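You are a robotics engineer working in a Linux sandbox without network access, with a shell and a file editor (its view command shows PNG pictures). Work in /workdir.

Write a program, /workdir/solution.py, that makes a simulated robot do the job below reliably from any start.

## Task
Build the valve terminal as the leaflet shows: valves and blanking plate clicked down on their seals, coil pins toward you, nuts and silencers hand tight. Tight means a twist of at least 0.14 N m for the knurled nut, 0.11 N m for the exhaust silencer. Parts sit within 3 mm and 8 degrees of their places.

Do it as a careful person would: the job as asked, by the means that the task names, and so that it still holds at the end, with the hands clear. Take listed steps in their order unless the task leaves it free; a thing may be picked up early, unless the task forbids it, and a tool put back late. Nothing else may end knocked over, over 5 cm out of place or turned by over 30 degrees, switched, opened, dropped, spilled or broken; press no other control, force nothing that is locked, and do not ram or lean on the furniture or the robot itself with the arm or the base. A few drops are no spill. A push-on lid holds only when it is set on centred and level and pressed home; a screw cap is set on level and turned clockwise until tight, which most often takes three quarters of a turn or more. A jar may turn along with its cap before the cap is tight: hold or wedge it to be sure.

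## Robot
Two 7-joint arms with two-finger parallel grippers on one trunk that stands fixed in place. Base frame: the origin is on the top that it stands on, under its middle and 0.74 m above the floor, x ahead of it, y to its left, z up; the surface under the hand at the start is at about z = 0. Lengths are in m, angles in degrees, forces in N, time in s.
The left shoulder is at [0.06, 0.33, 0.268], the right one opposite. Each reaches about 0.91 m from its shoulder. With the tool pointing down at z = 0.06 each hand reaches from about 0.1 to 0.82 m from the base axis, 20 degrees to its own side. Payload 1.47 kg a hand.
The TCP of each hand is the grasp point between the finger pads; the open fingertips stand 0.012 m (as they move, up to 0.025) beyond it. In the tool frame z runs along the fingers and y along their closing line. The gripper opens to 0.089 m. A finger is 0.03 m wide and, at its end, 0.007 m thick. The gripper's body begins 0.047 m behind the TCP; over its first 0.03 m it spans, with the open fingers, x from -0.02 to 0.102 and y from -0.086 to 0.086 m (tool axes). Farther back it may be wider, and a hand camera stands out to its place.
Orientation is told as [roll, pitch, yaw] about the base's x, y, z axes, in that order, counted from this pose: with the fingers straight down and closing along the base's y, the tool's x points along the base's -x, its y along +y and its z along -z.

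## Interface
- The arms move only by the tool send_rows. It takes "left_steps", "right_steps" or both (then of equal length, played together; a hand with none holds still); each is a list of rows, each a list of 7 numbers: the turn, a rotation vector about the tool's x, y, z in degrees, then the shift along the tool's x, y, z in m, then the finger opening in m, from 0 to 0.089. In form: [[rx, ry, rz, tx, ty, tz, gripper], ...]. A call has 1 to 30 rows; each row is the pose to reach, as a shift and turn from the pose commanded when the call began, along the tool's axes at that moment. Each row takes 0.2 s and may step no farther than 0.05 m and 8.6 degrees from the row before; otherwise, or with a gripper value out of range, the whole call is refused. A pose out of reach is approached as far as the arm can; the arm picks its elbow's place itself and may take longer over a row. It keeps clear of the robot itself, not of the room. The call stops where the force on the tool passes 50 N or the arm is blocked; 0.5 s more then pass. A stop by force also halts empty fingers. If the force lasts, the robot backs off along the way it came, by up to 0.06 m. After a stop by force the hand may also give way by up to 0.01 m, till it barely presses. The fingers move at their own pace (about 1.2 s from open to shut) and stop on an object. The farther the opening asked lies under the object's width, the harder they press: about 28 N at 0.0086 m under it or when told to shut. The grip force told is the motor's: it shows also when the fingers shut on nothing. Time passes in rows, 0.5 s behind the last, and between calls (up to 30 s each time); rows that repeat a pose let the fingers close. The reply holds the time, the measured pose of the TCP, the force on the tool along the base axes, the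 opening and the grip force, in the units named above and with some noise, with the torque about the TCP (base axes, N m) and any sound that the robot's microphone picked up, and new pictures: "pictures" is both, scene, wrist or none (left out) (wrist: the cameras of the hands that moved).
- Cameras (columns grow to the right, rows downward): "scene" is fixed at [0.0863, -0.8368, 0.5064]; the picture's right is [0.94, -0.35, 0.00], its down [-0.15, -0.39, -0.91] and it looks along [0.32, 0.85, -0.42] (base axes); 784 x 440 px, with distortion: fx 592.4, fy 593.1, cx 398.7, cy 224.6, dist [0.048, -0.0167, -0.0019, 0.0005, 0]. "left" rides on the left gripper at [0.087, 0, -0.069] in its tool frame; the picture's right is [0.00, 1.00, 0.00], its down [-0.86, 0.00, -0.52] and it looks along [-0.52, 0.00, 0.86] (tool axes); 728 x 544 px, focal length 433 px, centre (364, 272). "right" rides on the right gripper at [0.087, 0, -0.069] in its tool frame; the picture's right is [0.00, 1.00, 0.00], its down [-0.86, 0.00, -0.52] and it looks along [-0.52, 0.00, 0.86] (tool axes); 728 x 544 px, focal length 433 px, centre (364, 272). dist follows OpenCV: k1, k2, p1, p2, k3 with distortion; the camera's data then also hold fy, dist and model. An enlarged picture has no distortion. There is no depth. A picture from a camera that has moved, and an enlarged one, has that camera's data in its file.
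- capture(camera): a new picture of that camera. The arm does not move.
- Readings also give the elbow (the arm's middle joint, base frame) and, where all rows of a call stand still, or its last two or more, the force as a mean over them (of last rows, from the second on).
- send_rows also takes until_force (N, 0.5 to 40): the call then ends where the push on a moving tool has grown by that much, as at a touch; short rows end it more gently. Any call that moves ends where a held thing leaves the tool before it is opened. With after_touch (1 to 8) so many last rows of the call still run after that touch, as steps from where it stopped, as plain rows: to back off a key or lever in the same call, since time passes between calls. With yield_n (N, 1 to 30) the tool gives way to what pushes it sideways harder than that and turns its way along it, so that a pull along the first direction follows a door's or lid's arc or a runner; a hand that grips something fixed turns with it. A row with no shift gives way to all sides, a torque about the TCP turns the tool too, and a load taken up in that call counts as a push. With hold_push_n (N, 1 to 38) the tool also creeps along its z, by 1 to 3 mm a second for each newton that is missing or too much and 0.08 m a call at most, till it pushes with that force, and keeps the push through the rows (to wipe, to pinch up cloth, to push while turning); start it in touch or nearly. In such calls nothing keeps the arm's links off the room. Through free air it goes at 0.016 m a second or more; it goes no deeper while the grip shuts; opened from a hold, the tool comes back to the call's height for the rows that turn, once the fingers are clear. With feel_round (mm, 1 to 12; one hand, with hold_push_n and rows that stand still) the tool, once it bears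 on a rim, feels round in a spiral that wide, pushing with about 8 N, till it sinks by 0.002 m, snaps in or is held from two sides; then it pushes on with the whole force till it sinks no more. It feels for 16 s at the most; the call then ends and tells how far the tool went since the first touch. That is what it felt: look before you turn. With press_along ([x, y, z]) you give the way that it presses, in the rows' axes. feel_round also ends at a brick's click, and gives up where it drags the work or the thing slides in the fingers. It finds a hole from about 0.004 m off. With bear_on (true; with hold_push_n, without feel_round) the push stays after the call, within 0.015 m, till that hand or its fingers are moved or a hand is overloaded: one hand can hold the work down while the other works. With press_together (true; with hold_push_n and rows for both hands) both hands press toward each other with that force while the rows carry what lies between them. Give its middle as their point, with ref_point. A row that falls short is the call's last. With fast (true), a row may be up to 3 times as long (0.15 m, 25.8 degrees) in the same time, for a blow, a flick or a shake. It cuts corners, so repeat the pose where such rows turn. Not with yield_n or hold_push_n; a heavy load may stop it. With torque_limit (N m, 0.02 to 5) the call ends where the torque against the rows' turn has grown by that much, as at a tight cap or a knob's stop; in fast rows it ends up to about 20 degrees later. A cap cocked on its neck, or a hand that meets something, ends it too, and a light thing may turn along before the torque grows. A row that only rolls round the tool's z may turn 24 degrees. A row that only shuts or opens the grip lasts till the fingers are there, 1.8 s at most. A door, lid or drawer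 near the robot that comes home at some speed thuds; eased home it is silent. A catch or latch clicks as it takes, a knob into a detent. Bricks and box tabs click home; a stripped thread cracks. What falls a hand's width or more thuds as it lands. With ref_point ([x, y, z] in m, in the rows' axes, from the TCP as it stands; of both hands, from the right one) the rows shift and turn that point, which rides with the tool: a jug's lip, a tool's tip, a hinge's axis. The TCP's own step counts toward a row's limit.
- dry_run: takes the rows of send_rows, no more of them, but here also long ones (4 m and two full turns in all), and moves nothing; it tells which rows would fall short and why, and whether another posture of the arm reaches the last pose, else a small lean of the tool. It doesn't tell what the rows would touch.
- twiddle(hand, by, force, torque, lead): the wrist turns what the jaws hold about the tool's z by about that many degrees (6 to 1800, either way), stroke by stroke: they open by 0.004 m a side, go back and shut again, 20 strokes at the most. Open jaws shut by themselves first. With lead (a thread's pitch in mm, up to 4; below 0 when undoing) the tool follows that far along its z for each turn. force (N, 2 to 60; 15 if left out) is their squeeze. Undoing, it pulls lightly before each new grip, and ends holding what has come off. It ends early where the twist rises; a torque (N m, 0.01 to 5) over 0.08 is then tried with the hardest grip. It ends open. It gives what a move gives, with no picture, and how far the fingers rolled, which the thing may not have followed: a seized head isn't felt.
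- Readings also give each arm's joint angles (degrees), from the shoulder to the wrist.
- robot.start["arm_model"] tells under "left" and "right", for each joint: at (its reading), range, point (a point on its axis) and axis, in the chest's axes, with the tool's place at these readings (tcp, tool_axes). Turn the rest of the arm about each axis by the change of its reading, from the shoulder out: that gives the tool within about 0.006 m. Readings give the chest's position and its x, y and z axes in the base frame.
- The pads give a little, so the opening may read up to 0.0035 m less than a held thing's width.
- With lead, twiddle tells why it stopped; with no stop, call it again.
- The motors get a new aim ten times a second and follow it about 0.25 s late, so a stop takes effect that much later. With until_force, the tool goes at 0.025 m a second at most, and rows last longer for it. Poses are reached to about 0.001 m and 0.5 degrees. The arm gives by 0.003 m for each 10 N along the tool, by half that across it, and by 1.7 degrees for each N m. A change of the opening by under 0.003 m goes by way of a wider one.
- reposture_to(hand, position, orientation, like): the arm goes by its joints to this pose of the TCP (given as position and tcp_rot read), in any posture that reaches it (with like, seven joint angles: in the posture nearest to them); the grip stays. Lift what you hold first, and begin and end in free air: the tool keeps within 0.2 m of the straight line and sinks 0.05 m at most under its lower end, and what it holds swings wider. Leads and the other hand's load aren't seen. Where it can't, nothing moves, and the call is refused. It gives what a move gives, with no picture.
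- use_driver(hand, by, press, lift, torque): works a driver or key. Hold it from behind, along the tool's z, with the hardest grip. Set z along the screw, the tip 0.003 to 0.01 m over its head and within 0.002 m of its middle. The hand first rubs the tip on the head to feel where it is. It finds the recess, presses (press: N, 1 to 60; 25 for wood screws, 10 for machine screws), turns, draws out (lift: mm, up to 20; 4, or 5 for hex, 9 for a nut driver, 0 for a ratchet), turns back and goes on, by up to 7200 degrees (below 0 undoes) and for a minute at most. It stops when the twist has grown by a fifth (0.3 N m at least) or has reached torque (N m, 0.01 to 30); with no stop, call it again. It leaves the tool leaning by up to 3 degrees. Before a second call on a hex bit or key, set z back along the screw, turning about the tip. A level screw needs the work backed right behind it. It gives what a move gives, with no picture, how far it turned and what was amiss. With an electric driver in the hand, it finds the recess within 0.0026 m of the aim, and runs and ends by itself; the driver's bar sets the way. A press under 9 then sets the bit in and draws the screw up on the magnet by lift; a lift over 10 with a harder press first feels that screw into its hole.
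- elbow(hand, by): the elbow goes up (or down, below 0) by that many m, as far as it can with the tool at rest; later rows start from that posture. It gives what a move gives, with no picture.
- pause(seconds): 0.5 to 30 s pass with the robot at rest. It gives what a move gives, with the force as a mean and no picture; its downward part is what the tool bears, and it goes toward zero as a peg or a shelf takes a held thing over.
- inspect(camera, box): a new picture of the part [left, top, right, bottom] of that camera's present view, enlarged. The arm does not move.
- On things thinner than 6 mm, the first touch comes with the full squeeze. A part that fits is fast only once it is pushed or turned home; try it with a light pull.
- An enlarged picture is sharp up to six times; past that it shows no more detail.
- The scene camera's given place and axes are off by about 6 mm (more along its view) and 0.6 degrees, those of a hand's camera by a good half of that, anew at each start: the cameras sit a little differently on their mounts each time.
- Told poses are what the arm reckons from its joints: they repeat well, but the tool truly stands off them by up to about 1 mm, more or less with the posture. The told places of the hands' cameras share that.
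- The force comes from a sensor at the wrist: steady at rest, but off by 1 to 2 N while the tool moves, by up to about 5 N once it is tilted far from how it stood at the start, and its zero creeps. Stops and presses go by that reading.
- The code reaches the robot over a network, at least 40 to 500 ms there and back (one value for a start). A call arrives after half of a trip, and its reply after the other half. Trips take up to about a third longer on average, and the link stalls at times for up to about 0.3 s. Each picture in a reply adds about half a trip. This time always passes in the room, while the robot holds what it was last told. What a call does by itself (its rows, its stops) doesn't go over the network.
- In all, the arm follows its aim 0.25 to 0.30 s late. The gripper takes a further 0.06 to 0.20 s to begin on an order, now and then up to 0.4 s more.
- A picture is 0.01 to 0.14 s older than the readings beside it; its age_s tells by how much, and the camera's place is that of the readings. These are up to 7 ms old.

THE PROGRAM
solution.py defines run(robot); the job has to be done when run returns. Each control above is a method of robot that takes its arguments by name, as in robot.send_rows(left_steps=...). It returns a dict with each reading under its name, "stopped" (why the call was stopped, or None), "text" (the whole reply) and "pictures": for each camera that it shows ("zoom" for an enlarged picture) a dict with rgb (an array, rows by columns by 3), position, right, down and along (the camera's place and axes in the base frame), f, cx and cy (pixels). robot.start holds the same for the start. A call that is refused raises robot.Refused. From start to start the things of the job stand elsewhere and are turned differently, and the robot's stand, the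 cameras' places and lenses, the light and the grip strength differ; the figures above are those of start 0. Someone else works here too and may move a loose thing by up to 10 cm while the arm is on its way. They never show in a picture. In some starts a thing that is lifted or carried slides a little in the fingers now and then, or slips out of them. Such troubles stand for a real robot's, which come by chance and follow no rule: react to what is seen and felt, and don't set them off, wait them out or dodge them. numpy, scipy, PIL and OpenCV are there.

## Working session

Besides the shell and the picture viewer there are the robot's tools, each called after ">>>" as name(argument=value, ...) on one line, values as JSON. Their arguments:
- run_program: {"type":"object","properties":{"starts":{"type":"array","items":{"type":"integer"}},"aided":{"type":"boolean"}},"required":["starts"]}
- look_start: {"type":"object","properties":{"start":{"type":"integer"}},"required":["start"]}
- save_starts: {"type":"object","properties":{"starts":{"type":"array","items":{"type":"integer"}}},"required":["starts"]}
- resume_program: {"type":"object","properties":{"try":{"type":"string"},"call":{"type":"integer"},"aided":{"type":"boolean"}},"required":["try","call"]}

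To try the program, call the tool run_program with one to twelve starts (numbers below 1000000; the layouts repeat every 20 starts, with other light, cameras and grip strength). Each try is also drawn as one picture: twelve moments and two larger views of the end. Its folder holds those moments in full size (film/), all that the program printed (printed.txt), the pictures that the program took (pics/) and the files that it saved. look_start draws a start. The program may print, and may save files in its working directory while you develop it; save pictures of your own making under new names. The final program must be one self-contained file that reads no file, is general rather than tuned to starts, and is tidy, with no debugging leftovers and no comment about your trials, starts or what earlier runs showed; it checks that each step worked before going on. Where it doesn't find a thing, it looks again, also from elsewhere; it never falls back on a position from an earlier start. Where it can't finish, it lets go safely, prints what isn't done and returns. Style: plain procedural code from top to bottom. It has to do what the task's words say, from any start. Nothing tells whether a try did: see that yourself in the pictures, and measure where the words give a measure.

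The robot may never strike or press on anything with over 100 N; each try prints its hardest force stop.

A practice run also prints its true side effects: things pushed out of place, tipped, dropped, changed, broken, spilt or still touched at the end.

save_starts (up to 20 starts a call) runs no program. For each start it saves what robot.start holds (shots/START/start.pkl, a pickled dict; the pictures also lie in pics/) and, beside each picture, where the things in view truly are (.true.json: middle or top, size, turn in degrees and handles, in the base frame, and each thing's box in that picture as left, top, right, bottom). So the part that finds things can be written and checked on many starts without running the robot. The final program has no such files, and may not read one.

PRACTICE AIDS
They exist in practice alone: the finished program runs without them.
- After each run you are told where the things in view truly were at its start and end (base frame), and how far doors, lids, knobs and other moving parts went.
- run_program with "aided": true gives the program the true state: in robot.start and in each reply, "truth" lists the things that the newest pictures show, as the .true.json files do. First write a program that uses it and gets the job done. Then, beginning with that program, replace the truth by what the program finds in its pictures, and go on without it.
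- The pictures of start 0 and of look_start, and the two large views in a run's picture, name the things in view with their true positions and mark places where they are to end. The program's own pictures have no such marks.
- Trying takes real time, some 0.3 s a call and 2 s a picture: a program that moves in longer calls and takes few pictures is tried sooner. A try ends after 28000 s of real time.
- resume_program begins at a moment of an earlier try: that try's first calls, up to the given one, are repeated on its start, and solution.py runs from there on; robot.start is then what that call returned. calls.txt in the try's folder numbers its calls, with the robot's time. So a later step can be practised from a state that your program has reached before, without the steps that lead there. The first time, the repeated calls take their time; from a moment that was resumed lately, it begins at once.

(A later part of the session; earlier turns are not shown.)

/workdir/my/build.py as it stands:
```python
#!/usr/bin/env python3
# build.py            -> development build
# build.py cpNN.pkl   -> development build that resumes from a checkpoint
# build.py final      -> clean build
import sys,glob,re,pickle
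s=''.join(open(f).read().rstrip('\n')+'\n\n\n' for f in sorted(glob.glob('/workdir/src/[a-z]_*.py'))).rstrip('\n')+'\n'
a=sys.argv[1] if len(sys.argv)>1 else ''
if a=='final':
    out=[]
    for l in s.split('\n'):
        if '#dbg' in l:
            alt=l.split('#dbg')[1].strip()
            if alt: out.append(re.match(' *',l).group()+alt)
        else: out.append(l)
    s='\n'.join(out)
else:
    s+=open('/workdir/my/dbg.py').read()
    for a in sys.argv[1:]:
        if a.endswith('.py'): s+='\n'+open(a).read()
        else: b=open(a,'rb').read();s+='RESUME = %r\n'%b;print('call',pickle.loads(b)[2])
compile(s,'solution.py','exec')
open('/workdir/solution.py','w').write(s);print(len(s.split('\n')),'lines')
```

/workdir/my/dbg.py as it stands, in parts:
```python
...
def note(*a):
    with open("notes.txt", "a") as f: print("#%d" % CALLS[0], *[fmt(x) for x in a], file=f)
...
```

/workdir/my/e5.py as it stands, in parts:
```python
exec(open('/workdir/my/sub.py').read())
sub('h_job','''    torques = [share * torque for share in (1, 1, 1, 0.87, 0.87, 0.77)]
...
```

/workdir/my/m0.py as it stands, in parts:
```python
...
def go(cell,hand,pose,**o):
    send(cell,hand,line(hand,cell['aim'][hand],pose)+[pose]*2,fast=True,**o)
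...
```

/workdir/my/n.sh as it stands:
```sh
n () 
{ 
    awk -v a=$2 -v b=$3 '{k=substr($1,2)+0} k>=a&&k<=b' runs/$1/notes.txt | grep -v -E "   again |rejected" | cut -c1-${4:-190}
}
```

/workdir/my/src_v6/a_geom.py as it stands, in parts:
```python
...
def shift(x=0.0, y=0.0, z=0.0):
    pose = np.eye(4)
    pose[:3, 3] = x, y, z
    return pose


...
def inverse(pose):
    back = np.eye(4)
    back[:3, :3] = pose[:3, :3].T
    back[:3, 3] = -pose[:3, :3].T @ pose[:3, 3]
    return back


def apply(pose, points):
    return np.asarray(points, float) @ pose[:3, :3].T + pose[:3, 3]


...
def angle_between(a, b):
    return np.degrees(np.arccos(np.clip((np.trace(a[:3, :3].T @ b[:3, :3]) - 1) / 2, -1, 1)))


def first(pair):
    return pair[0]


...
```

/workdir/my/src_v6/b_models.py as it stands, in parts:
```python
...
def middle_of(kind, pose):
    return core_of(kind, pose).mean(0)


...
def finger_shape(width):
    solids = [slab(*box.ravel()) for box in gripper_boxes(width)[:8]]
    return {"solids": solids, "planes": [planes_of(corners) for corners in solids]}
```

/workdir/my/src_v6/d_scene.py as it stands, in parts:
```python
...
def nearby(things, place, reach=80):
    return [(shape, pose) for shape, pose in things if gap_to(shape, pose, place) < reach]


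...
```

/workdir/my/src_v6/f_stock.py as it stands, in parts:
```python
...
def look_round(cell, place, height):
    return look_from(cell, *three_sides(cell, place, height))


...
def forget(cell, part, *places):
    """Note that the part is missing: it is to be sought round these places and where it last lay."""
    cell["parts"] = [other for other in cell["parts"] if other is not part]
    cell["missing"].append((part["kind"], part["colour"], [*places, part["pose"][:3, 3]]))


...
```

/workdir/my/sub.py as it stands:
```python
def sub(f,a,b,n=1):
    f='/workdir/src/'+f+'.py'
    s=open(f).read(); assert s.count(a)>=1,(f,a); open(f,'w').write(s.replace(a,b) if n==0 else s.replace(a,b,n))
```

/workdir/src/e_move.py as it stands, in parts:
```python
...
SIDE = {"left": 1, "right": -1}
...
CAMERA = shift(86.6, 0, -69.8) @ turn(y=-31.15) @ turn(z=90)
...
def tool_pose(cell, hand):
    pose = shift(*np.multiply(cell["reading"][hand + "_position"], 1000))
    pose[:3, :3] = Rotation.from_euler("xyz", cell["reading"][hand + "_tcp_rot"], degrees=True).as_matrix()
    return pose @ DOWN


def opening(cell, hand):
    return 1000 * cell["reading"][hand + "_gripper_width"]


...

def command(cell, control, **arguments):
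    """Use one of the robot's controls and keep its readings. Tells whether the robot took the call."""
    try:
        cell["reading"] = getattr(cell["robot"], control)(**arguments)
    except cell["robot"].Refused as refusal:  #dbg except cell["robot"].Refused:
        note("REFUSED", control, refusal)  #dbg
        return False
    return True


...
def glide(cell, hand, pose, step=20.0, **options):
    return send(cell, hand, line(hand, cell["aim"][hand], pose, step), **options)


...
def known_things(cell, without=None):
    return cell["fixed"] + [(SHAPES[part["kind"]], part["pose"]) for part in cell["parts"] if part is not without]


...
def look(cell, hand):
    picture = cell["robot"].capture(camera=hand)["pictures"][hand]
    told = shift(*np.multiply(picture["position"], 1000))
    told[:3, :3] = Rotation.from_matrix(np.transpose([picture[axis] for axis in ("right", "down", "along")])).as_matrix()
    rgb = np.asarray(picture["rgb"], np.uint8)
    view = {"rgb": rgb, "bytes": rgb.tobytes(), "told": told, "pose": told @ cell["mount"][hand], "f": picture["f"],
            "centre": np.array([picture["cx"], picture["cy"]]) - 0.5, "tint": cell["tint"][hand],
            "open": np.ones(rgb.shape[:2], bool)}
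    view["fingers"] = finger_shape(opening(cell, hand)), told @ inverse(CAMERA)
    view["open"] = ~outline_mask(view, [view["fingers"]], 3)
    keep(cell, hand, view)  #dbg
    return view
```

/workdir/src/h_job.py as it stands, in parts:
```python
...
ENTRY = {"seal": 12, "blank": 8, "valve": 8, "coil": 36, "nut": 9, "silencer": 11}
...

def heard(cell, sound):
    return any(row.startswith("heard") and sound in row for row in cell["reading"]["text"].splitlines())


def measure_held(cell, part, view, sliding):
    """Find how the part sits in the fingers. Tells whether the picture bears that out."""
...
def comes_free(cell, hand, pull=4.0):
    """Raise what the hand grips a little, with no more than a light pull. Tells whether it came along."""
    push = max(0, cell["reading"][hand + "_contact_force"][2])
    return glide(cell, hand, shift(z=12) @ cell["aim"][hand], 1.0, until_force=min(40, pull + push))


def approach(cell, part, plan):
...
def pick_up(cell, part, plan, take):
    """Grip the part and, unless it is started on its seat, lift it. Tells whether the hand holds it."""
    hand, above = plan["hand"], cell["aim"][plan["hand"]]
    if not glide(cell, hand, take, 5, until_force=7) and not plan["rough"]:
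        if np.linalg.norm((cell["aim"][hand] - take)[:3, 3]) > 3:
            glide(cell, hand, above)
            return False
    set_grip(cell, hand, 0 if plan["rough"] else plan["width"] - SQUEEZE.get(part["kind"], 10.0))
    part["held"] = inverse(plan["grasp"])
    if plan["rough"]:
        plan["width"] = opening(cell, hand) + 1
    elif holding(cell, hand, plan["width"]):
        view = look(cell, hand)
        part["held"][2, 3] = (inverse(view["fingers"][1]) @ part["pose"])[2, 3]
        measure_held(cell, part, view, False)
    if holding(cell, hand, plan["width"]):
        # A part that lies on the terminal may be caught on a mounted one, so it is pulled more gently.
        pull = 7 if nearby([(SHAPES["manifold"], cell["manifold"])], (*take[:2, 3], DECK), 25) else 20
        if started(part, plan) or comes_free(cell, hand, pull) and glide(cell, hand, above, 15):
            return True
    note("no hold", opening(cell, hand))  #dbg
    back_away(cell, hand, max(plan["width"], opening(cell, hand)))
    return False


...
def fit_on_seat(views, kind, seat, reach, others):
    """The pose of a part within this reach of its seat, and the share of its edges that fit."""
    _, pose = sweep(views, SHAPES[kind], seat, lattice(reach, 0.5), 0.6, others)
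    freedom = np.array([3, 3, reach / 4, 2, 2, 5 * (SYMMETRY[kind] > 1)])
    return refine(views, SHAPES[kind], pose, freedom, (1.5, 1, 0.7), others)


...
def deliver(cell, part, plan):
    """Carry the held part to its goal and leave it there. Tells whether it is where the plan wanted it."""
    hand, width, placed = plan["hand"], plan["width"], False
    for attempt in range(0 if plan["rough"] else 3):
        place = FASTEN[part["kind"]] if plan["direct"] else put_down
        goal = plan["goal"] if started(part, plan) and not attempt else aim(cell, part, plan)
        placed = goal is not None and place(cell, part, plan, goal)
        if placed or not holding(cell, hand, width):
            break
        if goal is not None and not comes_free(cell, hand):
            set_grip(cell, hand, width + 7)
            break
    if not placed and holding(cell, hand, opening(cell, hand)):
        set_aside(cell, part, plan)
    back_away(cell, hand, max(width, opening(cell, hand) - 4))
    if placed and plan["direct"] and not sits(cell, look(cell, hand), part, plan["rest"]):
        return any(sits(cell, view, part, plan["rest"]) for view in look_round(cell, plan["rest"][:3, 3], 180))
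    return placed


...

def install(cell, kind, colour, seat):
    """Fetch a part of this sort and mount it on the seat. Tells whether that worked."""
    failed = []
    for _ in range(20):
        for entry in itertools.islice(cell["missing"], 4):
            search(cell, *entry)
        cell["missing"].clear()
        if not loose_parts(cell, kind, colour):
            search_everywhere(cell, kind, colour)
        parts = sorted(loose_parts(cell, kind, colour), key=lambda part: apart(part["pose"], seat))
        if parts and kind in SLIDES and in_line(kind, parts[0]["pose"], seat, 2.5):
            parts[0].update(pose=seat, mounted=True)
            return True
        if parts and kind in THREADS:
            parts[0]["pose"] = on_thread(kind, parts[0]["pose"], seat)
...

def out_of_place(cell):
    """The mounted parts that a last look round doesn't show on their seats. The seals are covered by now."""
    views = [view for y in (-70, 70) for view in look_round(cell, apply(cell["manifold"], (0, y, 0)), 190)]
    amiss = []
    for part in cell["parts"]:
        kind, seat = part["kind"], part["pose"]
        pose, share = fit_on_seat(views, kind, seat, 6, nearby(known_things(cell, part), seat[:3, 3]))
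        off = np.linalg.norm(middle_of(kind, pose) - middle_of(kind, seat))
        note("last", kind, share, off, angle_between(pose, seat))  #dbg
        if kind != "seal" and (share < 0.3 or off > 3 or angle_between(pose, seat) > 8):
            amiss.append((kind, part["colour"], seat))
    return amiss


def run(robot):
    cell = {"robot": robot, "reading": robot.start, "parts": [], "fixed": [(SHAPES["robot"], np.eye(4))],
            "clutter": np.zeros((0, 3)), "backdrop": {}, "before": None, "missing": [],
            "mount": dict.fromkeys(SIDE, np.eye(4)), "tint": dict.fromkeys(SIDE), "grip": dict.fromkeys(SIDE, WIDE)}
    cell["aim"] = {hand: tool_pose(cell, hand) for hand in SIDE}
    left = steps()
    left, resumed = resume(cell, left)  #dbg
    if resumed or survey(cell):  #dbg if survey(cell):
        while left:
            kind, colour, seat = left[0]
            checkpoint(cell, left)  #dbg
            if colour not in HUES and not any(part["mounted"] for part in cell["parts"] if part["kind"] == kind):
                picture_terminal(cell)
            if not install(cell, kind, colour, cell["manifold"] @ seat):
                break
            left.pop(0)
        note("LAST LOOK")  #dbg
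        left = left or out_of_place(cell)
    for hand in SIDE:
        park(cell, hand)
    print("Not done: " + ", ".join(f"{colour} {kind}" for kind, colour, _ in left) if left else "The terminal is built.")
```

View /workdir/my/t.png

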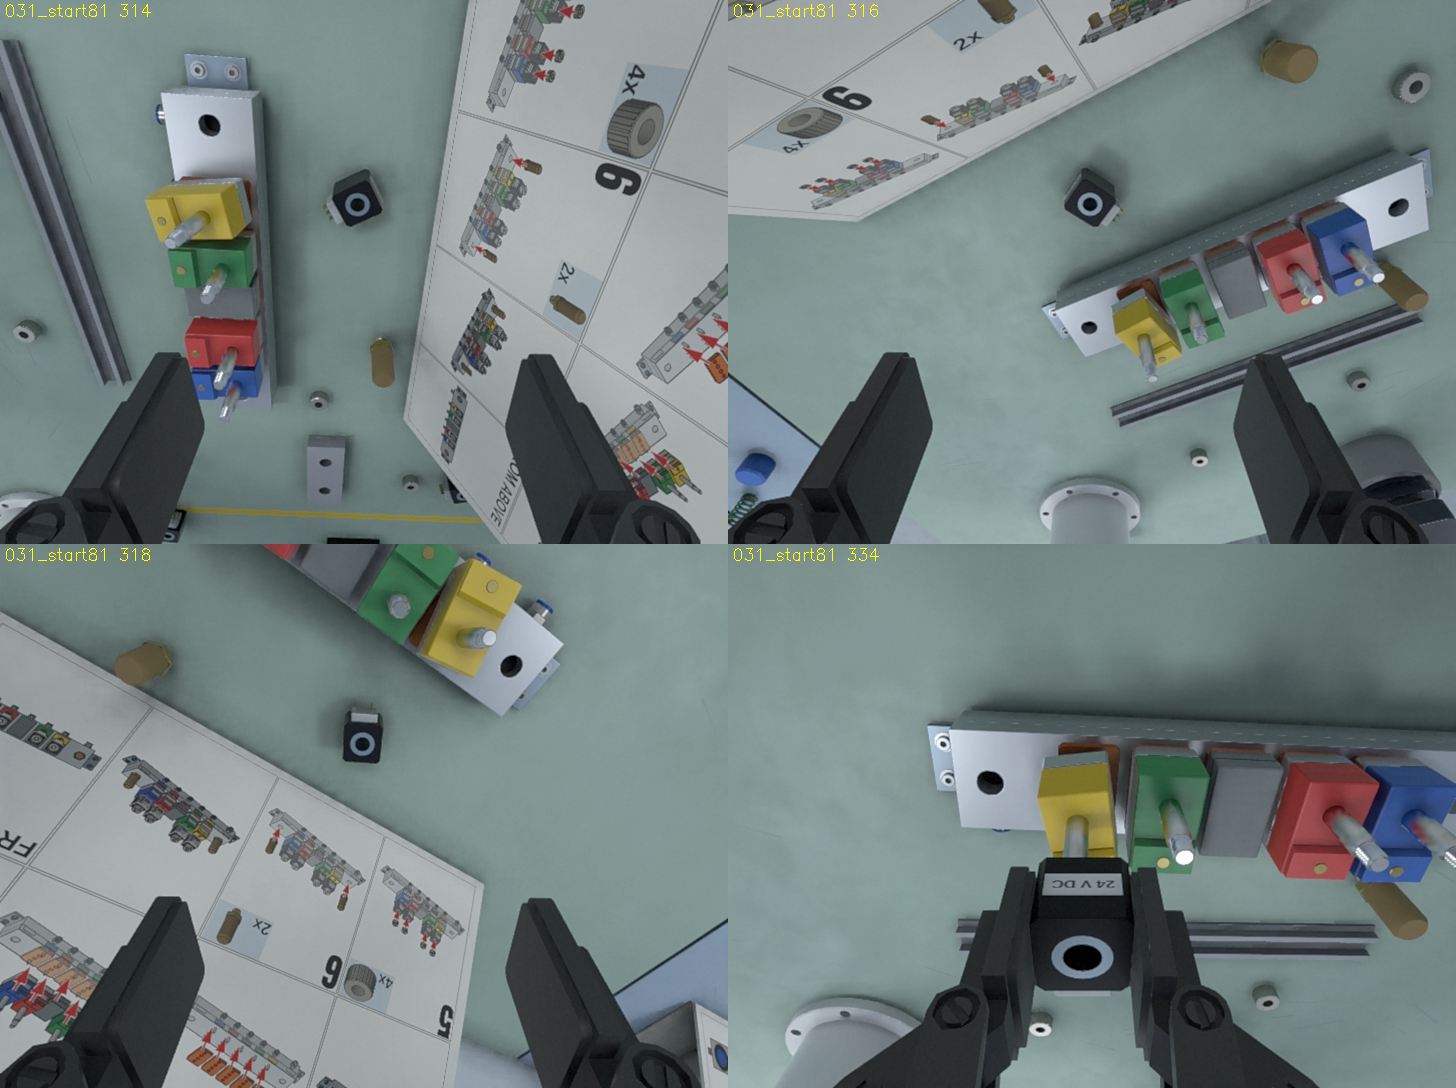

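```bash
cd /workdir && . my/n.sh; n 031_start91 180 198 220; awk '$1>=188 && $1<=197' runs/031_start91/trace.txt | cut -c1-220; echo; n 031_start98 372 470 200 | grep -v "held\|marks\| off"; echo; n 031_start88 348 500 200 | grep -v "held\|marks\| off\| dry"
```

```text
#181 plan left direct 0.50 w 50 <391.2 419.8 0.0 y-104> <391.2 419.8 27.8 y166> <391.5 191.8 62.2 y-90> <391.5 191.8 34.4 y0> 0
#183 close look True True [1.9 -1.1 0.00] 0.77 
#186 held 0.87 1.0 change [0.66 -0.48 0.01] [-0.02 0.07 0.16] [0.63]
#190 held 0.89 1.0 change [0.03 0.01 0.04] [-0.00 -0.18 0.22] [0.61 0.56 0.47 0.52 0.41 0.42]
#190 marks 0.96 [-1.0 1.3 -0.07]
#190 off [1.4 -2.3 29.3] [0.06 0.03 -0.29]
#192 held 0.91 1.0 change [-0.08 0.04 0.03] [-0.01 -0.12 -0.01] [0.64 0.60 0.48 0.52 0.42 0.43]
#192 marks 0.95 [-1.1 1.3 0.00]
#192 off [0.21 0.12 13.9] [-0.09 0.03 -0.27]
#193 lowered [-0.99 -0.09 2.5] [2.9 -0.60 -5.5]
#194    > the left tool went since the first touch: [0.0, -0.0003, -0.0095] | heard: snap | stopped in row 3 (left hand): the force on the tool passed its limit at 50 N (the readings are from after the stop); the command
#194 felt [-1.1 -0.21 -8.3]
#198 marks 0.84 [-0.97 1.1 -0.02]
#198 sits 0.81 1.0 [0.10 -0.06 -0.41] [0.13 0.19 0.53] 
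#198 ===== 7 valve green t 349.8 real 584
188 332.0 left <391.0 418.6 100.9 y166> [-0.19 -1.2 -0.11] w 50.0 27.2 F [0.30 0.40 -0.60] J [-37, -13, 23, 153, 7, 39, -35] {} []
189 335.6 left <391.5 190.4 90.9 y-90> [-0.45 -0.78 -0.61] w 50.0 28.1 F [0.20 0.40 -0.40] J [-44, -17, 68, 149, 25, 41, 94] {'fast': True} []
191 337.9 left <390.2 192.8 75.3 y-90> [-0.38 -0.67 -0.93] w 50.0 27.8 F [0.40 0.50 -0.40] J [-47, -14, 72, 150, 22, 36, 96] {} []
193 341.4 left <389.9 192.4 64.1 y-90> [-0.68 -1.1 6.6] w 50.0 28.2 F [2.9 -0.60 -5.5] J [-51, -11, 76, 151, 19, 33, 99] {'until_force': 10} ["stopped in row 11 (left hand): the force on the tool changed by as much as wa
194 345.0 left <390.1 191.9 53.3 y-89 l1> [0.20 -0.50 -10.8] w 50.0 27.4 F [-3.1 1.4 5.6] J [-62, -5, 86, 151, 9, 31, 107] {'hold_push_n': 15, 'feel_round': 3} ['the left tool went since the first touch: [0.0, -0.0003, -
195 346.9 left <390.8 191.3 53.7 y-89> [0.70 -0.60 0.40] w 56.3 0.0 F [-3.7 1.0 6.7] J [-61, -5, 86, 151, 9, 30, 107] {} []
196 348.4 left <391.0 191.4 73.0 y-89 l1> [0.62 -0.19 -0.30] w 56.3 0.1 F [0.30 0.40 0.40] J [-49, -12, 74, 150, 19, 36, 100] {} []
197 349.8 left <391.4 191.1 118.1 y-89 l1> [0.38 0.21 -0.19] w 56.3 0.0 F [0.40 0.40 0.30] J [-39, -22, 62, 147, 25, 48, 94] {} []

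#372 sits 0.72 1.0 [-0.16 -0.48 0.14] [-0.78 -1.1 -0.00] 
#372 ===== 15 nut grey t 651.9 real 1209
#374 plan left put down 26.5 w 18.6 <348.2 -182.9 0.0 y-0> <339.8 -186.0 26.7 y20> <372.2 167.4 26.7 y151> <364.3 171.7 0.0 y131> 0
#376 close look True True [1.4 -0.35 0.00] 0.00 
#384 found nut grey 0.64 <349.9 -183.0 0.0 y-0> True
#384 found nut grey 0.52 <542.3 142.6 10.3 y-0> True
#390 examined nut [349.9 -183.0 10.5] 0.66 <350.0 -183.0 0.0 y-0> 
#390 askew 0.66 <349.7 -182.9 11.1 y120 l177>
#391 plan left put down 39.3 w 18.6 <350.0 -183.0 0.0 y-0> <341.6 -186.1 26.7 y20> <372.2 167.4 26.7 y151> <364.3 171.7 0.0 y131> 0
#393 close look True True [-0.28 -0.21 0.00] 0.00 
#401 found nut grey 0.64 <349.8 -183.0 0.0 y-0> True
#401 found nut grey 0.51 <542.1 142.8 10.3 y-0> True
#407 examined nut [349.8 -183.0 10.5] 0.67 <349.8 -182.9 0.0 y-0> 
#407 askew 0.67 <349.6 -182.9 11.3 y-60 l177>
#408 plan left put down 59.1 w 18.6 <349.8 -182.9 0.0 y-0> <341.4 -186.0 26.7 y20> <372.2 167.4 26.7 y151> <364.3 171.7 0.0 y131> 0
#410 close look True True [0.26 -0.30 0.00] 0.00 
#420 lowered [-0.02 -0.11 -0.07] [-0.30 -0.90 0.50]
#424 plan left direct 0.00 w 18.6 <228.7 -20.5 0.0 y-0> <228.7 -20.5 26.7 y-140> <398.9 -42.2 118.0 y-123> <398.9 -42.2 91.3 y17> 0
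#426 close look True True [-0.09 -0.37 0.00] 0.00 
#442 lowered [-0.34 -0.17 7.9] [0.10 -1.2 0.50]
#443 first 7.0 [-0.10 -0.80 3.2]

#348 sits 0.91 1.0 [0.02 -0.23 -0.21] [0.22 0.50 -0.09] 
#348 ===== 13 coil black t 556.1 real 943
#349 plan right direct 7.6 w 28 <307.4 -313.9 0.0 y153> <307.4 -313.9 31.0 y153> <398.6 -52.5 95.4 y2> <398.6 -52.5 64.4 y2> 23
#351 close look True True [-0.26 1.5 0.00] 0.32 
#366 found coil black 0.68 <279.6 -362.3 26.7 y-83 l180> True
#372 examined coil [279.6 -360.3 20.0] 0.59 <280.1 -360.1 26.7 y-170 l180> 
#373 plan right put down 54.4 w 28 <280.1 -360.1 26.7 y-170 l180> <280.1 -360.1 31.7 y10> <287.0 -311.6 28.5 y66 l60> <285.3 -315.6 26.0 y-114 l120> 0
#375 close look True True [-0.32 0.29 0.00] 0.68 
#385 lowered [1.1 0.80 0.29] [0.20 -2.0 3.0]
#389 plan right put down 29.9 w 28 <289.7 -305.6 14.9 y-114 l90> <284.4 -317.4 32.9 y66> <359.4 -225.8 27.7 y138 l60> <366.2 -231.8 7.4 y-42 l30> 0
#391 close look True True [3.4 5.6 0.00] 0.62 
#392 plan right put down 32.1 w 28 <293.1 -299.9 14.9 y-115 l90> <281.2 -325.9 26.2 y-115 l60> <291.9 -244.5 28.6 y-101 l30> <289.7 -255.6 0.0 y-101> 0
#394 close look True True [0.19 0.34 0.00] 0.18 
#409 suspects [[242.5 -535.1 28.0] [236.5 -567.1 4.0] [472.5 -215.1 12.0] [478.5 -267.1 4.0]]
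#417 changes []
#423 suspects [[241.3 -549.6 4.0] [471.3 -215.6 12.0] [471.3 -269.6 12.0]]
#431 examined coil [238.5 -545.1 20.0] 0.59 <239.0 -544.9 26.7 y145 l180> 
#432 plan right put down 50.3 w 28 <239.0 -544.9 26.7 y145 l180> <239.0 -544.9 31.7 y-35> <287.0 -311.6 28.5 y66 l60> <285.3 -315.6 26.0 y-114 l120> 0
#434 close look True True [-0.33 0.22 0.00] 0.62 
#444 lowered [0.93 1.1 0.68] [-0.40 -2.5 3.1]
#449 plan right put down 32.5 w 28 <289.7 -305.6 14.9 y-114 l90> <278.1 -331.6 26.2 y-114 l60> <291.9 -244.5 28.6 y-101 l30> <289.7 -255.6 0.0 y-101> 0
#451 close look True True [3.4 6.1 0.00] 0.54 
#454 plan right put down 32.5 w 28 <293.1 -299.5 14.9 y-115 l90> <287.7 -311.3 32.9 y65> <359.4 -225.8 27.7 y138 l60> <366.2 -231.8 7.4 y-42 l30> 0
#456 close look True True [-0.47 -0.72 0.00] 0.06 
#466 lowered [0.70 0.96 -0.01] [-0.70 0.60 1.6]
#472 plan right direct 2.6 w 28 <364.7 -230.5 0.0 y-42> <364.7 -230.5 31.0 y138> <398.6 -52.5 95.4 y-178> <398.6 -52.5 64.4 y2> 23
#474 close look True True [3.3 -1.8 0.00] 0.48 
#489 found coil black 0.71 <363.1 -229.2 -0.0 y-41> True
#495 examined coil [363.1 -229.2 20.0] 0.70 <363.2 -229.3 -0.0 y-41> 
#496 plan right direct 1.6 w 28 <363.2 -229.3 -0.0 y-41> <363.2 -229.3 31.0 y139> <398.6 -52.5 95.4 y-178> <398.6 -52.5 64.4 y2> 23
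#498 close look True True [-0.18 0.19 0.00] 0.34 
```

```bash
cd /workdir && cp -r src my/src_v7 && cat > /tmp/ed.py <<'EOF'
exec(open('/workdir/my/sub.py').read())
sub('e_move','''    view["fingers"] = finger_shape(opening(cell, hand)), told @ inverse(CAMERA)
''','''    # A camera's told place may lie a little ahead of its usual place on the hand.
    cell["ahead"][hand].append((inverse(tool_pose(cell, hand) @ CAMERA) @ told)[2, 3])
    view["fingers"] = finger_shape(opening(cell, hand)), told @ inverse(CAMERA @ shift(z=np.median(cell["ahead"][hand])))
''')
sub('h_job','''def heard(cell, sound):
    return any(row.startswith("heard") and sound in row for row in cell["reading"]["text"].splitlines())


''','')
sub('e_move','''def command(cell, control''','''def heard(cell, sound):
    return any(row.startswith("heard") and sound in row for row in cell["reading"]["text"].splitlines())


def command(cell, control''')
sub('e_move','''        return False
    return True


def send(''','''        return False
    cell["unlatched"] |= heard(cell, "pop")
    return True


def send(''')
sub('h_job','''    push = max(0, cell["reading"][hand + "_contact_force"][2])
    return glide(cell, hand, shift(z=12) @ cell["aim"][hand], 1.0, until_force=min(40, pull + push))
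''','''    push = max(0, cell["reading"][hand + "_contact_force"][2])
    risen = glide(cell, hand, shift(z=12) @ cell["aim"][hand], pull / 8, until_force=min(40, pull + push))
    return risen and cell["reading"][hand + "_contact_force"][2] > -pull - 1
''')
sub('h_job','''        if goal is not None and not comes_free(cell, hand):
''','''        if goal is not None and not all(comes_free(cell, hand) for _ in range(0, ENTRY[part["kind"]] + 6, 12)):
''')
sub('h_job','''    for _ in range(20):
        for entry''','''    for _ in range(20):
        if cell["unlatched"] and not remount(cell):
            return False
        for entry''')
old=open('/workdir/src/h_job.py').read()
i=old.index('def out_of_place');j=old.index('def run(robot)')
sub('h_job',old[i:j],'')
sub('h_job','''def install(cell''','''def out_of_place(cell):
    """The mounted parts that a look round doesn't show on their seats, the lowest first. The seals are covered."""
    views = [view for y in (-70, 70) for view in look_round(cell, apply(cell["manifold"], (0, y, 0)), 190)]
    amiss = []
    for part in (part for part in cell["parts"] if part["mounted"] and part["kind"] != "seal"):
        kind, seat = part["kind"], part["pose"]
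        pose, share = fit_on_seat(views, kind, seat, 6, nearby(known_things(cell, part), seat[:3, 3]))
        off = np.linalg.norm(middle_of(kind, pose) - middle_of(kind, seat))
        note("last", kind, share, off, angle_between(pose, seat))  #dbg
        if share < 0.3 or off > 3 or angle_between(pose, seat) > 8:
            amiss.append(part)
    return sorted(amiss, key=lambda part: part["pose"][2, 3])


def remount(cell):
    """Mount anew what has left its seat when a latch was heard to let go. Tells whether that worked."""
    cell["unlatched"] = False
    amiss = out_of_place(cell)
    for part in amiss:
        forget(cell, part)
    return all(install(cell, part["kind"], part["colour"], part["pose"]) for part in amiss)


def install(cell''')
sub('h_job','''left = left or out_of_place(cell)''','''left = left or [(part["kind"], part["colour"], part["pose"]) for part in out_of_place(cell)]''')
sub('h_job','''"before": None, "missing": [],
''','''"before": None, "missing": [], "unlatched": False,
''')
sub('h_job','''    cell["aim"] = {hand: tool_pose(cell, hand) for hand in SIDE}
''','''    cell["aim"], cell["ahead"] = {hand: tool_pose(cell, hand) for hand in SIDE}, {hand: [] for hand in SIDE}
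''')
EOF
python3 /tmp/ed.py; cat my/mkcp.py; . my/n.sh; n 031_start94 700 760 120 | grep last; n 031_start94 330 620 200 | grep "twiddle\|=====\|sits\|first"
```

```text
# mkcp.py run call steps_left [parts_from_call] -> my/cp.pkl
import pickle,sys
d='/workdir/runs/'+sys.argv[1];n=int(sys.argv[2])
c=pickle.load(open(f'{d}/v{n:03d}.pkl','rb'))['cell']
if len(sys.argv)>4: c['parts']=pickle.load(open(f'{d}/v{int(sys.argv[4]):03d}.pkl','rb'))['cell']['parts'];c['missing']=[]
pickle.dump((c,int(sys.argv[3]),n),open('/workdir/my/cp.pkl','wb'))
#724 last seal 0.70 2.8 1.7
#724 last seal 0.60 6.9 0.56
#724 last seal 0.70 4.3 1.5
#724 last seal 0.66 6.7 0.89
#724 last seal 0.70 1.6 1.9
#724 last valve 0.70 1.0 2.1
#724 last valve 0.70 0.64 1.7
#724 last valve 0.69 0.30 1.9
#724 last valve 0.70 0.39 0.96
#724 last coil 0.76 0.46 3.9
#724 last coil 0.81 0.29 2.4
#724 last coil 0.67 0.82 5.2
#724 last coil 0.81 0.97 1.5
#724 last silencer 0.74 0.97 0.13
#724 last silencer 0.78 0.30 0.37
#724 last blank 0.69 0.57 1.7
#724 last nut 0.70 0.72 4.0
#724 last nut 0.67 0.55 1.3
#724 last nut 0.71 0.79 3.4
#724 last nut 0.66 0.44 2.3
#330 sits 0.92 1.0 [0.10 0.23 0.01] [0.21 0.01 -6.2] 
#330 sits 0.84 1.0 [0.25 0.30 -0.05] [0.40 0.38 -5.7] 
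#330 ===== 12 coil black t 554.8 real 1001
#344    > the left tool went since the first touch: [-0.0021, 0.0021, 0.0005] | head pan, tilt: [7.8, 62.2]
#349 sits 0.94 1.0 [-0.88 0.20 0.03] [-0.33 -0.32 -4.1] 
#349 ===== 13 coil black t 601.4 real 1103
#370 sits 0.91 1.0 [0.08 -0.29 0.02] [0.01 0.20 -3.0] 
#370 ===== 14 nut grey t 637.2 real 1162
#396 first 7.0 [0.20 0.30 0.60]
#431 twiddle 10 11.3 [head pan, tilt: [7.8, 62.2] fingers rolled: 10.0 strokes: 2 stopped: the twist at the wrist rose to the torque asked for] 28.3 <349.4 191.4 120.3 y125> <349.1 191.3 120.2 y112>
#435 sits 0.55 1.0 [-0.40 -1.00 0.10] [1.4 0.64 0.00] 
#435 ===== 15 nut grey t 784.7 real 1408
#467 first 6.8 [0.50 0.10 0.70]
#502 twiddle 10 10.8 [head pan, tilt: [7.8, 62.2] fingers rolled: 20.0 strokes: 2 stopped: the twist at the wrist rose to the torque asked for] 29.2 <349.5 154.1 120.5 y125> <349.3 154.0 120.3 y98>
#506 sits 0.59 1.0 [-0.64 -0.46 0.12] [1.7 0.30 0.00] 
#506 ===== 16 nut grey t 949.7 real 1633
#526 first 6.7 [2.6 0.90 2.5]
#561 twiddle 10 10.8 [head pan, tilt: [7.8, 62.2] fingers rolled: 30.0 strokes: 2 stopped: the twist at the wrist rose to the torque asked for] 28.8 <349.3 83.3 120.5 y125> <349.0 83.2 119.9 y114>
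#565 sits 0.70 1.0 [-0.24 -0.81 0.15] [1.9 0.73 0.00] 
#565 ===== 17 nut grey t 1078.1 real 1804
#581 first 7.5 [0.70 1.0 1.3]
#616 twiddle 10 12.0 [head pan, tilt: [7.8, 62.2] fingers rolled: 10.0 strokes: 2 stopped: the twist at the wrist rose to the torque asked for] 29.2 <348.4 46.8 120.4 y125> <348.9 47.7 119.6 y102>
#620 sits 0.55 1.0 [0.08 -0.29 0.10] [1.5 0.12 0.00] 
#620 ===== 18 silencer brown t 1207.9 real 1967
```

```bash
cd /workdir && cat > my/t23.py <<'EOF'
import re,glob,sys
for f in sorted(sum([glob.glob(f'runs/{a}_*/notes.txt') for a in sys.argv[1:]],[])):
    kind=None;o=[];plan='';off='';felt=''
    L=open(f).read().split('\n')
    for l in L:
        if ' plan ' in l: plan=l.split()[2][0]+l.split()[-1];felt=''
        if ' off ' in l: off=l.split()[-1][:-1]
        if ' felt ' in l: felt='F'
        if ' sits ' in l and kind=='coil': o.append(f"{plan}{felt} {off}>{l.split()[-1][:-1]}")
        if '=====' in l: kind=l.split()[3]
    print(f[5:16],' | '.join(o),' last',[l.split()[-1] for l in L if 'last coil' in l])
EOF
python3 my/t23.py 028 029 031; . my/n.sh; n 031_start94 305 331 200; awk '$1>=318 && $1<=330' runs/031_start94/trace.txt | cut -c1-170
```

```text
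028_start60 r0 -0.46>-0.12 | r23 0.09>2.4 | r0 -0.21>-0.39 | r23 -0.33>-0.05  last ['2.7', '2.0', '1.8', '0.55']
028_start62 l0 -0.14>-0.14 | r0 -0.56>0.53 | r0 -0.09>0.16 | r23 -0.09>-3.4  last ['0.98', '1.7', '1.6', '4.8']
028_start64 r0 -0.25>0.40 | r23 -0.02>2.3 | r0 0.29>0.19 | l23 -0.23>-0.03  last ['1.1', '0.74', '2.0', '2.2']
028_start65 l0 -0.11>-0.68 | r0 -0.24>-0.02 | r0 0.09>0.11 | r23 0.42>-2.2  last ['1.5', '4.4', '2.6', '1.4']
028_start66 r0 -0.14>-0.07 | l23 0.02>0.89 | l0 -0.42>-0.01 | l23 -0.19>0.37  last ['3.2', '2.8', '0.30', '7.3']
028_start67 l0F 0.25>-0.04 | l23 0.14>0.69 | r0 -0.85>-0.34 | l23 0.08>0.51  last ['2.7', '2.6', '1.2', '2.3']
028_start69 l0 0.28>0.59 | l23 -0.56>-0.56 | r0F -0.02>0.94 | r0F -0.02>-0.78 | r23 0.14>0.09  last ['3.1', '2.5', '1.5', '2.4']
028_start72 l0 -0.37>-0.92 | l23 0.14>-2.5 | l0 -0.19>-1.2 | l0 -0.24>1.1  last ['3.9', '4.4', '1.5', '2.2']
029_start59 r0 -0.10>0.61 | r23 -0.22>-1.6 | l0 0.00>0.10 | r23 0.08>0.13  last ['4.0', '2.8', '0.51', '0.94']
029_start63 r0 -0.40>-0.39 | l0 -0.45>-0.35 | r0 -0.27>-0.56 | r23 0.17>0.63  last ['2.2', '0.71', '3.2', '2.4']
029_start68 r0 0.09>-0.26 | r23 0.73>0.96 | r0 0.30>0.29 | r23 -0.35>-0.28  last ['3.4', '2.5', '3.0', '2.2']
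029_start70 r0 -0.31>-0.22 | l23 0.24>1.3 | r0 -0.15>-0.05 | r0 -0.15>-0.40 | r23F 0.16>0.99  last ['0.24', '1.4', '1.9', '1.00']
029_start71 l0 -0.43>-0.66 | l23 -0.38>0.01 | l0 -0.50>-0.27 | r23 -0.15>-0.70  last ['2.0', '1.7', '1.4', '1.7']
029_start73 r0 -0.09>0.17 | r23F -0.28>0.14 | l0 0.08>0.64 | r23 -0.25>-0.79  last ['2.3', '2.7', '2.6', '2.4']
029_start76 l0 0.05>-0.85 | l23 -0.01>-1.3 | r0F -0.26>-2.4 | r23 0.16>-1.0  last ['4.9', '3.1', '4.3', '3.3']
029_start77 l0 -0.27>-0.33 | l23 -0.46>-0.63 | l0F -0.11>-1.9 | r23 -0.46>-0.44  last ['1.4', '1.4', '1.2', '2.1']
031_start81 l0F -0.03>-0.75 | l0F -0.03>0.74 | l0F -0.03>-0.72 | l0F -0.03>0.47 | l0F -0.06>-0.10 | l0F -0.06>0.43 | l0F -0.06>2.5 | l0F -0.06>-3.0 | r0F -0.27>-0.34 | r0F -0.27>6.4 | r0F -0.27>-0.50 | r0F -0.27>-0.69  last []
031_start83 r0 -0.22>-0.38 | l0 -0.29>-0.37 | r0 -0.22>-0.48 | r23 0.20>-1.3  last ['1.3', '3.1', '2.9', '2.4']
031_start86 r0 -0.15>-0.51 | l23 -0.18>-1.6 | l0 -0.44>-0.83 | r23 0.07>-1.6  last ['3.5', '2.8', '2.6', '3.4']
031_start88 r0 0.12>0.34 | r23 -0.53>-0.95 | r0 -0.39>-0.09 | r23 -0.03>-0.91  last ['2.1', '2.1', '1.8', '3.6']
031_start91 l0 -0.24>-0.06 | l23 -0.47>-0.52 | l0 -0.40>-0.43 | r23 -0.14>0.28  last ['2.4', '0.87', '1.3', '3.0']
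031_start93 r0 0.31>-0.14 | r23 -0.43>-0.66 | l0 -0.05>-0.21 | r23 0.08>-0.12  last ['3.3', '2.4', '2.5', '3.4']
031_start94 l0 -0.13>-0.17 | l23 0.35>-5.6 | l23 0.35>-6.2 | l23 0.35>-5.7 | l0F 0.12>-4.1 | r23 -0.24>-3.0  last ['3.9', '2.4', '5.2', '1.5']
031_start98 l0 -0.11>0.44 | r23 -0.31>0.09 | r0 -0.32>-0.79 | r23 0.21>-5.1  last ['2.1', '1.2', '1.9', '5.9']
#305    > head pan, tilt: [7.8, 62.2]
#306 close look True True [-0.05 0.40 0.00] 0.33 
#307    > head pan, tilt: [7.8, 62.2]
#308    > head pan, tilt: [7.8, 62.2]
#309 held 0.96 1.0 change [-0.52 -0.00 -0.00] [-0.00 -0.04 0.46] [0.67]
#310    > head pan, tilt: [7.8, 62.2]
#311    > head pan, tilt: [7.8, 62.2]
#312    > head pan, tilt: [7.8, 62.2]
#313 held 0.98 1.0 change [-0.07 0.02 0.00] [0.00 -0.06 -0.10] [0.71 0.64 0.54 0.59 0.47 0.51]
#313 marks 0.80 [-0.39 -0.62 0.08]
#313 off [0.06 0.77 58.0] [0.28 -0.07 0.38]
#314    > head pan, tilt: [7.8, 62.2]
#315 held 0.98 1.0 change [-0.01 0.00 0.00] [-0.00 -0.06 0.03] [0.71 0.64 0.54 0.58 0.46 0.51]
#315 marks 0.82 [-0.42 -0.74 0.01]
#315 off [0.49 0.80 42.1] [0.29 0.04 0.35]
#316    > head pan, tilt: [7.8, 62.2]
#317 held 0.98 1.0 change [-0.01 -0.00 -0.00] [-0.00 -0.04 -0.07] [0.71 0.64 0.54 0.59 0.46 0.51]
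#317 off [0.78 -0.30 42.2] [0.27 0.01 0.41]
#318    > head pan, tilt: [7.8, 62.2]
#319 held 0.97 1.0 change [0.02 -0.00 -0.01] [-0.01 -0.02 0.06] [0.71 0.64 0.54 0.58 0.47 0.51]
#319 off [-0.23 -0.37 41.9] [0.29 0.05 0.35]
#320    > head pan, tilt: [7.8, 62.2]
#320 lowered [-0.12 -0.47 -2.0] [0.00 0.30 -0.40]
#321    > head pan, tilt: [7.8, 62.2]
#322    > head pan, tilt: [7.8, 62.2]
#323    > head pan, tilt: [7.8, 62.2]
#324 marks 0.73 [-0.34 -0.56 0.11]
#324 sits 0.89 1.0 [0.27 1.6 -0.01] [2.5 0.28 -5.6] 
#325    > head pan, tilt: [7.8, 62.2]
#327    > head pan, tilt: [7.8, 62.2]
#329    > head pan, tilt: [7.8, 62.2]
#330 marks 0.67 [0.05 -0.58 0.04]
#330 sits 0.92 1.0 [0.10 0.23 0.01] [0.21 0.01 -6.2] 
#330 marks 0.75 [-0.42 -0.44 0.12]
#330 sits 0.84 1.0 [0.25 0.30 -0.05] [0.40 0.38 -5.7] 
#330 ===== 12 coil black t 554.8 real 1001
#331 plan left direct 1.1 w 28 <330.8 -118.6 0.0 y-114> <330.8 -118.6 31.0 y66> <349.0 84.1 95.4 y-178> <349.0 84.1 64.4 y2> 0
318 538.7 left <349.0 154.3 137.1 y-177> [0.28 -0.74 -0.13] w 28.1 27.7 F [0.00 0.30 -0.60] J [-9, -23, 41, 151, 19, 49, 19] {} ['head pan, tilt: [7.8, 62.2]']
320 542.4 left <349.0 154.7 116.4 y-177> [0.28 -0.34 -0.14] w 28.1 27.9 F [0.00 0.30 -0.40] J [-10, -20, 42, 152, 18, 44, 20] {'until_force': 5} ['head pan, tilt: [7.8, 6
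321 543.6 left <349.0 154.8 116.2 y-177> [0.28 -0.24 -0.34] w 34.5 0.0 F [-0.10 0.10 -0.10] J [-10, -20, 42, 152, 18, 44, 20] {} ['head pan, tilt: [7.8, 62.2]']
322 544.8 left <348.9 154.5 136.8 y-177> [0.19 -0.53 0.26] w 34.5 0.1 F [0.10 -0.10 -0.60] J [-9, -23, 40, 151, 19, 49, 19] {} ['head pan, tilt: [7.8, 62.2]']
323 546.1 left <348.4 154.6 181.5 y-177> [-0.28 -0.43 -0.04] w 34.5 0.0 F [0.00 0.30 0.10] J [-9, -29, 38, 147, 20, 58, 18] {} ['head pan, tilt: [7.8, 62.2]']
325 548.8 left <349.3 180.6 180.5 y-91> [-0.20 -0.48 0.50] w 88.8 0.0 F [0.00 0.10 0.10] J [-26, -39, 49, 148, 32, 64, 90] {'fast': True} ['head pan, tilt: [7.8, 62.2]']
327 551.8 left <370.5 142.3 180.0 y149> [0.03 -0.90 0.00] w 88.8 0.1 F [-0.10 0.10 0.00] J [-4, -21, 34, 143, 14, 56, -11] {'fast': True} ['head pan, tilt: [7.8, 62.2]']
329 554.8 left <327.1 142.9 180.3 y29> [-0.08 -1.1 0.30] w 88.8 0.1 F [0.10 -0.10 -0.10] J [19, -26, 15, 149, 8, 56, -122] {'fast': True} ['head pan, tilt: [7.8, 62.2]']
```

```bash
cd /workdir && python3 my/mkcp.py 031_start81 314 10 && cat > my/x7.py <<'EOF'
_resume = resume
def resume(cell, left):
    left, ok = _resume(cell, left)
    cell["unlatched"] = True
    CAP[0] = 800
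    return left[:1], ok
EOF
python3 my/build.py my/cp.pkl my/x7.py
```

```text
call 314
1868 lines
```

>>> resume_program(try="031_start81", call=314)

```text
start 81: the program ran to its end; ended at 881 s after 111 calls; force stops 0; side effects: none; picture: runs/033_start81/film.png
truly, at the start (base frame, m): seal plate middle [0.2, 0.204, 0.012], turned -88.0 degrees; solenoid coil middle [0.237, -0.178, 0.014], turned -34.0 degrees; seal plate middle [0.202, 0.142, 0.012], turned -88.0 degrees; solenoid coil middle [0.23, -0.304, 0.014], turned 168.0 degrees; seal plate middle [0.204, 0.08, 0.012], turned -88.0 degrees; seal plate middle [0.206, 0.018, 0.012], turned -88.0 degrees; solenoid coil middle [0.575, -0.201, 0.014], turned -71.0 degrees; seal plate middle [0.207, -0.044, 0.012], turned -88.0 degrees; solenoid coil middle [0.276, -0.111, 0.014], turned 138.0 degrees; switching valve middle [0.265, 0.052, 0.033], turned -9.0 degrees; knurled nut middle [0.411, -0.081, 0.006], turned -63.0 degrees; switching valve middle [0.423, 0.152, 0.033], turned -163.0 degrees; knurled nut middle [0.145, -0.008, 0.006], turned 1.0 degrees; blanking plate middle [0.452, 0.373, 0.009], turned -58.0 degrees; switching valve middle [0.415, 0.3, 0.033], turned -117.0 degrees; knurled nut middle [0.52, -0.213, 0.006], turned 56.0 degrees
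truly, at the end (base frame, m): solenoid coil middle [0.237, -0.178, 0.014], turned -34.0 degrees; seal plate middle [0.34, 0.142, 0.032], turned -90.0 degrees; solenoid coil middle [0.23, -0.304, 0.014], turned 168.0 degrees; solenoid coil middle [0.575, -0.201, 0.014], turned -71.0 degrees; solenoid coil middle [0.346, 0.142, 0.078], turned -88.0 degrees; switching valve middle [0.34, 0.142, 0.068], turned -90.0 degrees; knurled nut middle [0.411, -0.081, 0.006], turned -63.0 degrees; switching valve middle [0.34, 0.106, 0.068], turned -90.0 degrees; knurled nut middle [0.145, -0.008, 0.006], turned 1.0 degrees; blanking plate middle [0.34, 0.07, 0.044], turned -90.0 degrees; switching valve middle [0.34, 0.034, 0.068], turned -90.0 degrees; knurled nut middle [0.52, -0.213, 0.006], turned 56.0 degrees; switching valve middle [0.34, -0.002, 0.068], turned -88.0 degrees; knurled nut middle [0.102, 0.172, 0.006], turned 3.0 degrees; exhaust silencer middle [0.468, -0.003, 0.026], turned 168.0 degrees; exhaust silencer middle [0.269, -0.045, 0.026], turned 160.0 degrees
The terminal is built.
```

```bash
cd /workdir && . my/n.sh; n 033_start81 0 2000 180 | grep -v "held\|marks\| off"
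```

```text
#315 ===== 19 coil black t 633.5 real 2
#333 last valve 0.32 6.4 1.1
#333 last valve 0.62 1.1 0.27
#333 last valve 0.59 0.86 0.35
#333 last valve 0.65 0.59 1.2
#333 last blank 0.56 0.37 2.7
#339 found coil black 0.69 <435.9 143.2 0.0 y30> True
#345 examined coil [435.9 143.2 20.0] 0.69 <436.3 143.4 0.0 y29> 
#351 suspects [[337.5 146.0 44.0] [425.5 -108.0 108.0] [303.5 -108.0 108.0] [215.5 -108.0 108.0]]
#357 examined valve [339.5 146.0 52.0] 0.00 <336.1 127.3 24.3 y-169 l108> 
#357 askew 0.57 <338.6 144.2 37.7 y10 l11>
#358 plan left put down 18.4 w 50 <338.6 144.2 37.7 y10 l11> <333.4 144.3 65.1 y100 l11> <440.0 469.8 27.8 y-160> <440.0 469.8 0.0 y110> 0
#360 close look True True [-0.13 -0.06 0.00] 0.51 
#370 lowered [1.0 0.44 -0.68] [0.30 -0.30 0.60]
#374 plan left direct 0.19 w 50 <440.0 469.8 0.0 y110> <440.0 469.8 27.8 y-160> <339.5 142.0 62.2 y90> <339.5 142.0 34.4 y-0> 0
#376 close look True True [1.0 0.55 0.00] 0.15 
#390 lowered [0.74 -0.25 2.0] [1.8 -0.90 -4.9]
#391 felt [0.49 -0.55 0.18]
#395 sits 0.84 1.0 [-0.10 -0.67 -0.58] [-0.86 0.11 -0.18] 
#396 plan left direct 0.84 w 28 <436.1 142.1 0.0 y31> <436.1 142.1 31.0 y-149> <348.5 142.0 95.4 y-178> <348.5 142.0 64.4 y2> 0
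#398 close look True True [1.4 1.4 0.00] 1.5 
#408 lowered [0.80 0.23 0.23] [1.1 -0.10 0.60]
#412 sits 0.98 1.0 [-0.64 0.26 -0.39] [0.20 0.81 -0.19] 
#412 LAST LOOK
#424 last valve 0.57 0.66 0.42
#424 last valve 0.56 0.77 0.47
#424 last valve 0.64 0.45 1.3
#424 last blank 0.61 0.85 1.8
#424 last coil 0.72 1.3 0.57
#424 last valve 0.55 0.44 0.40
```

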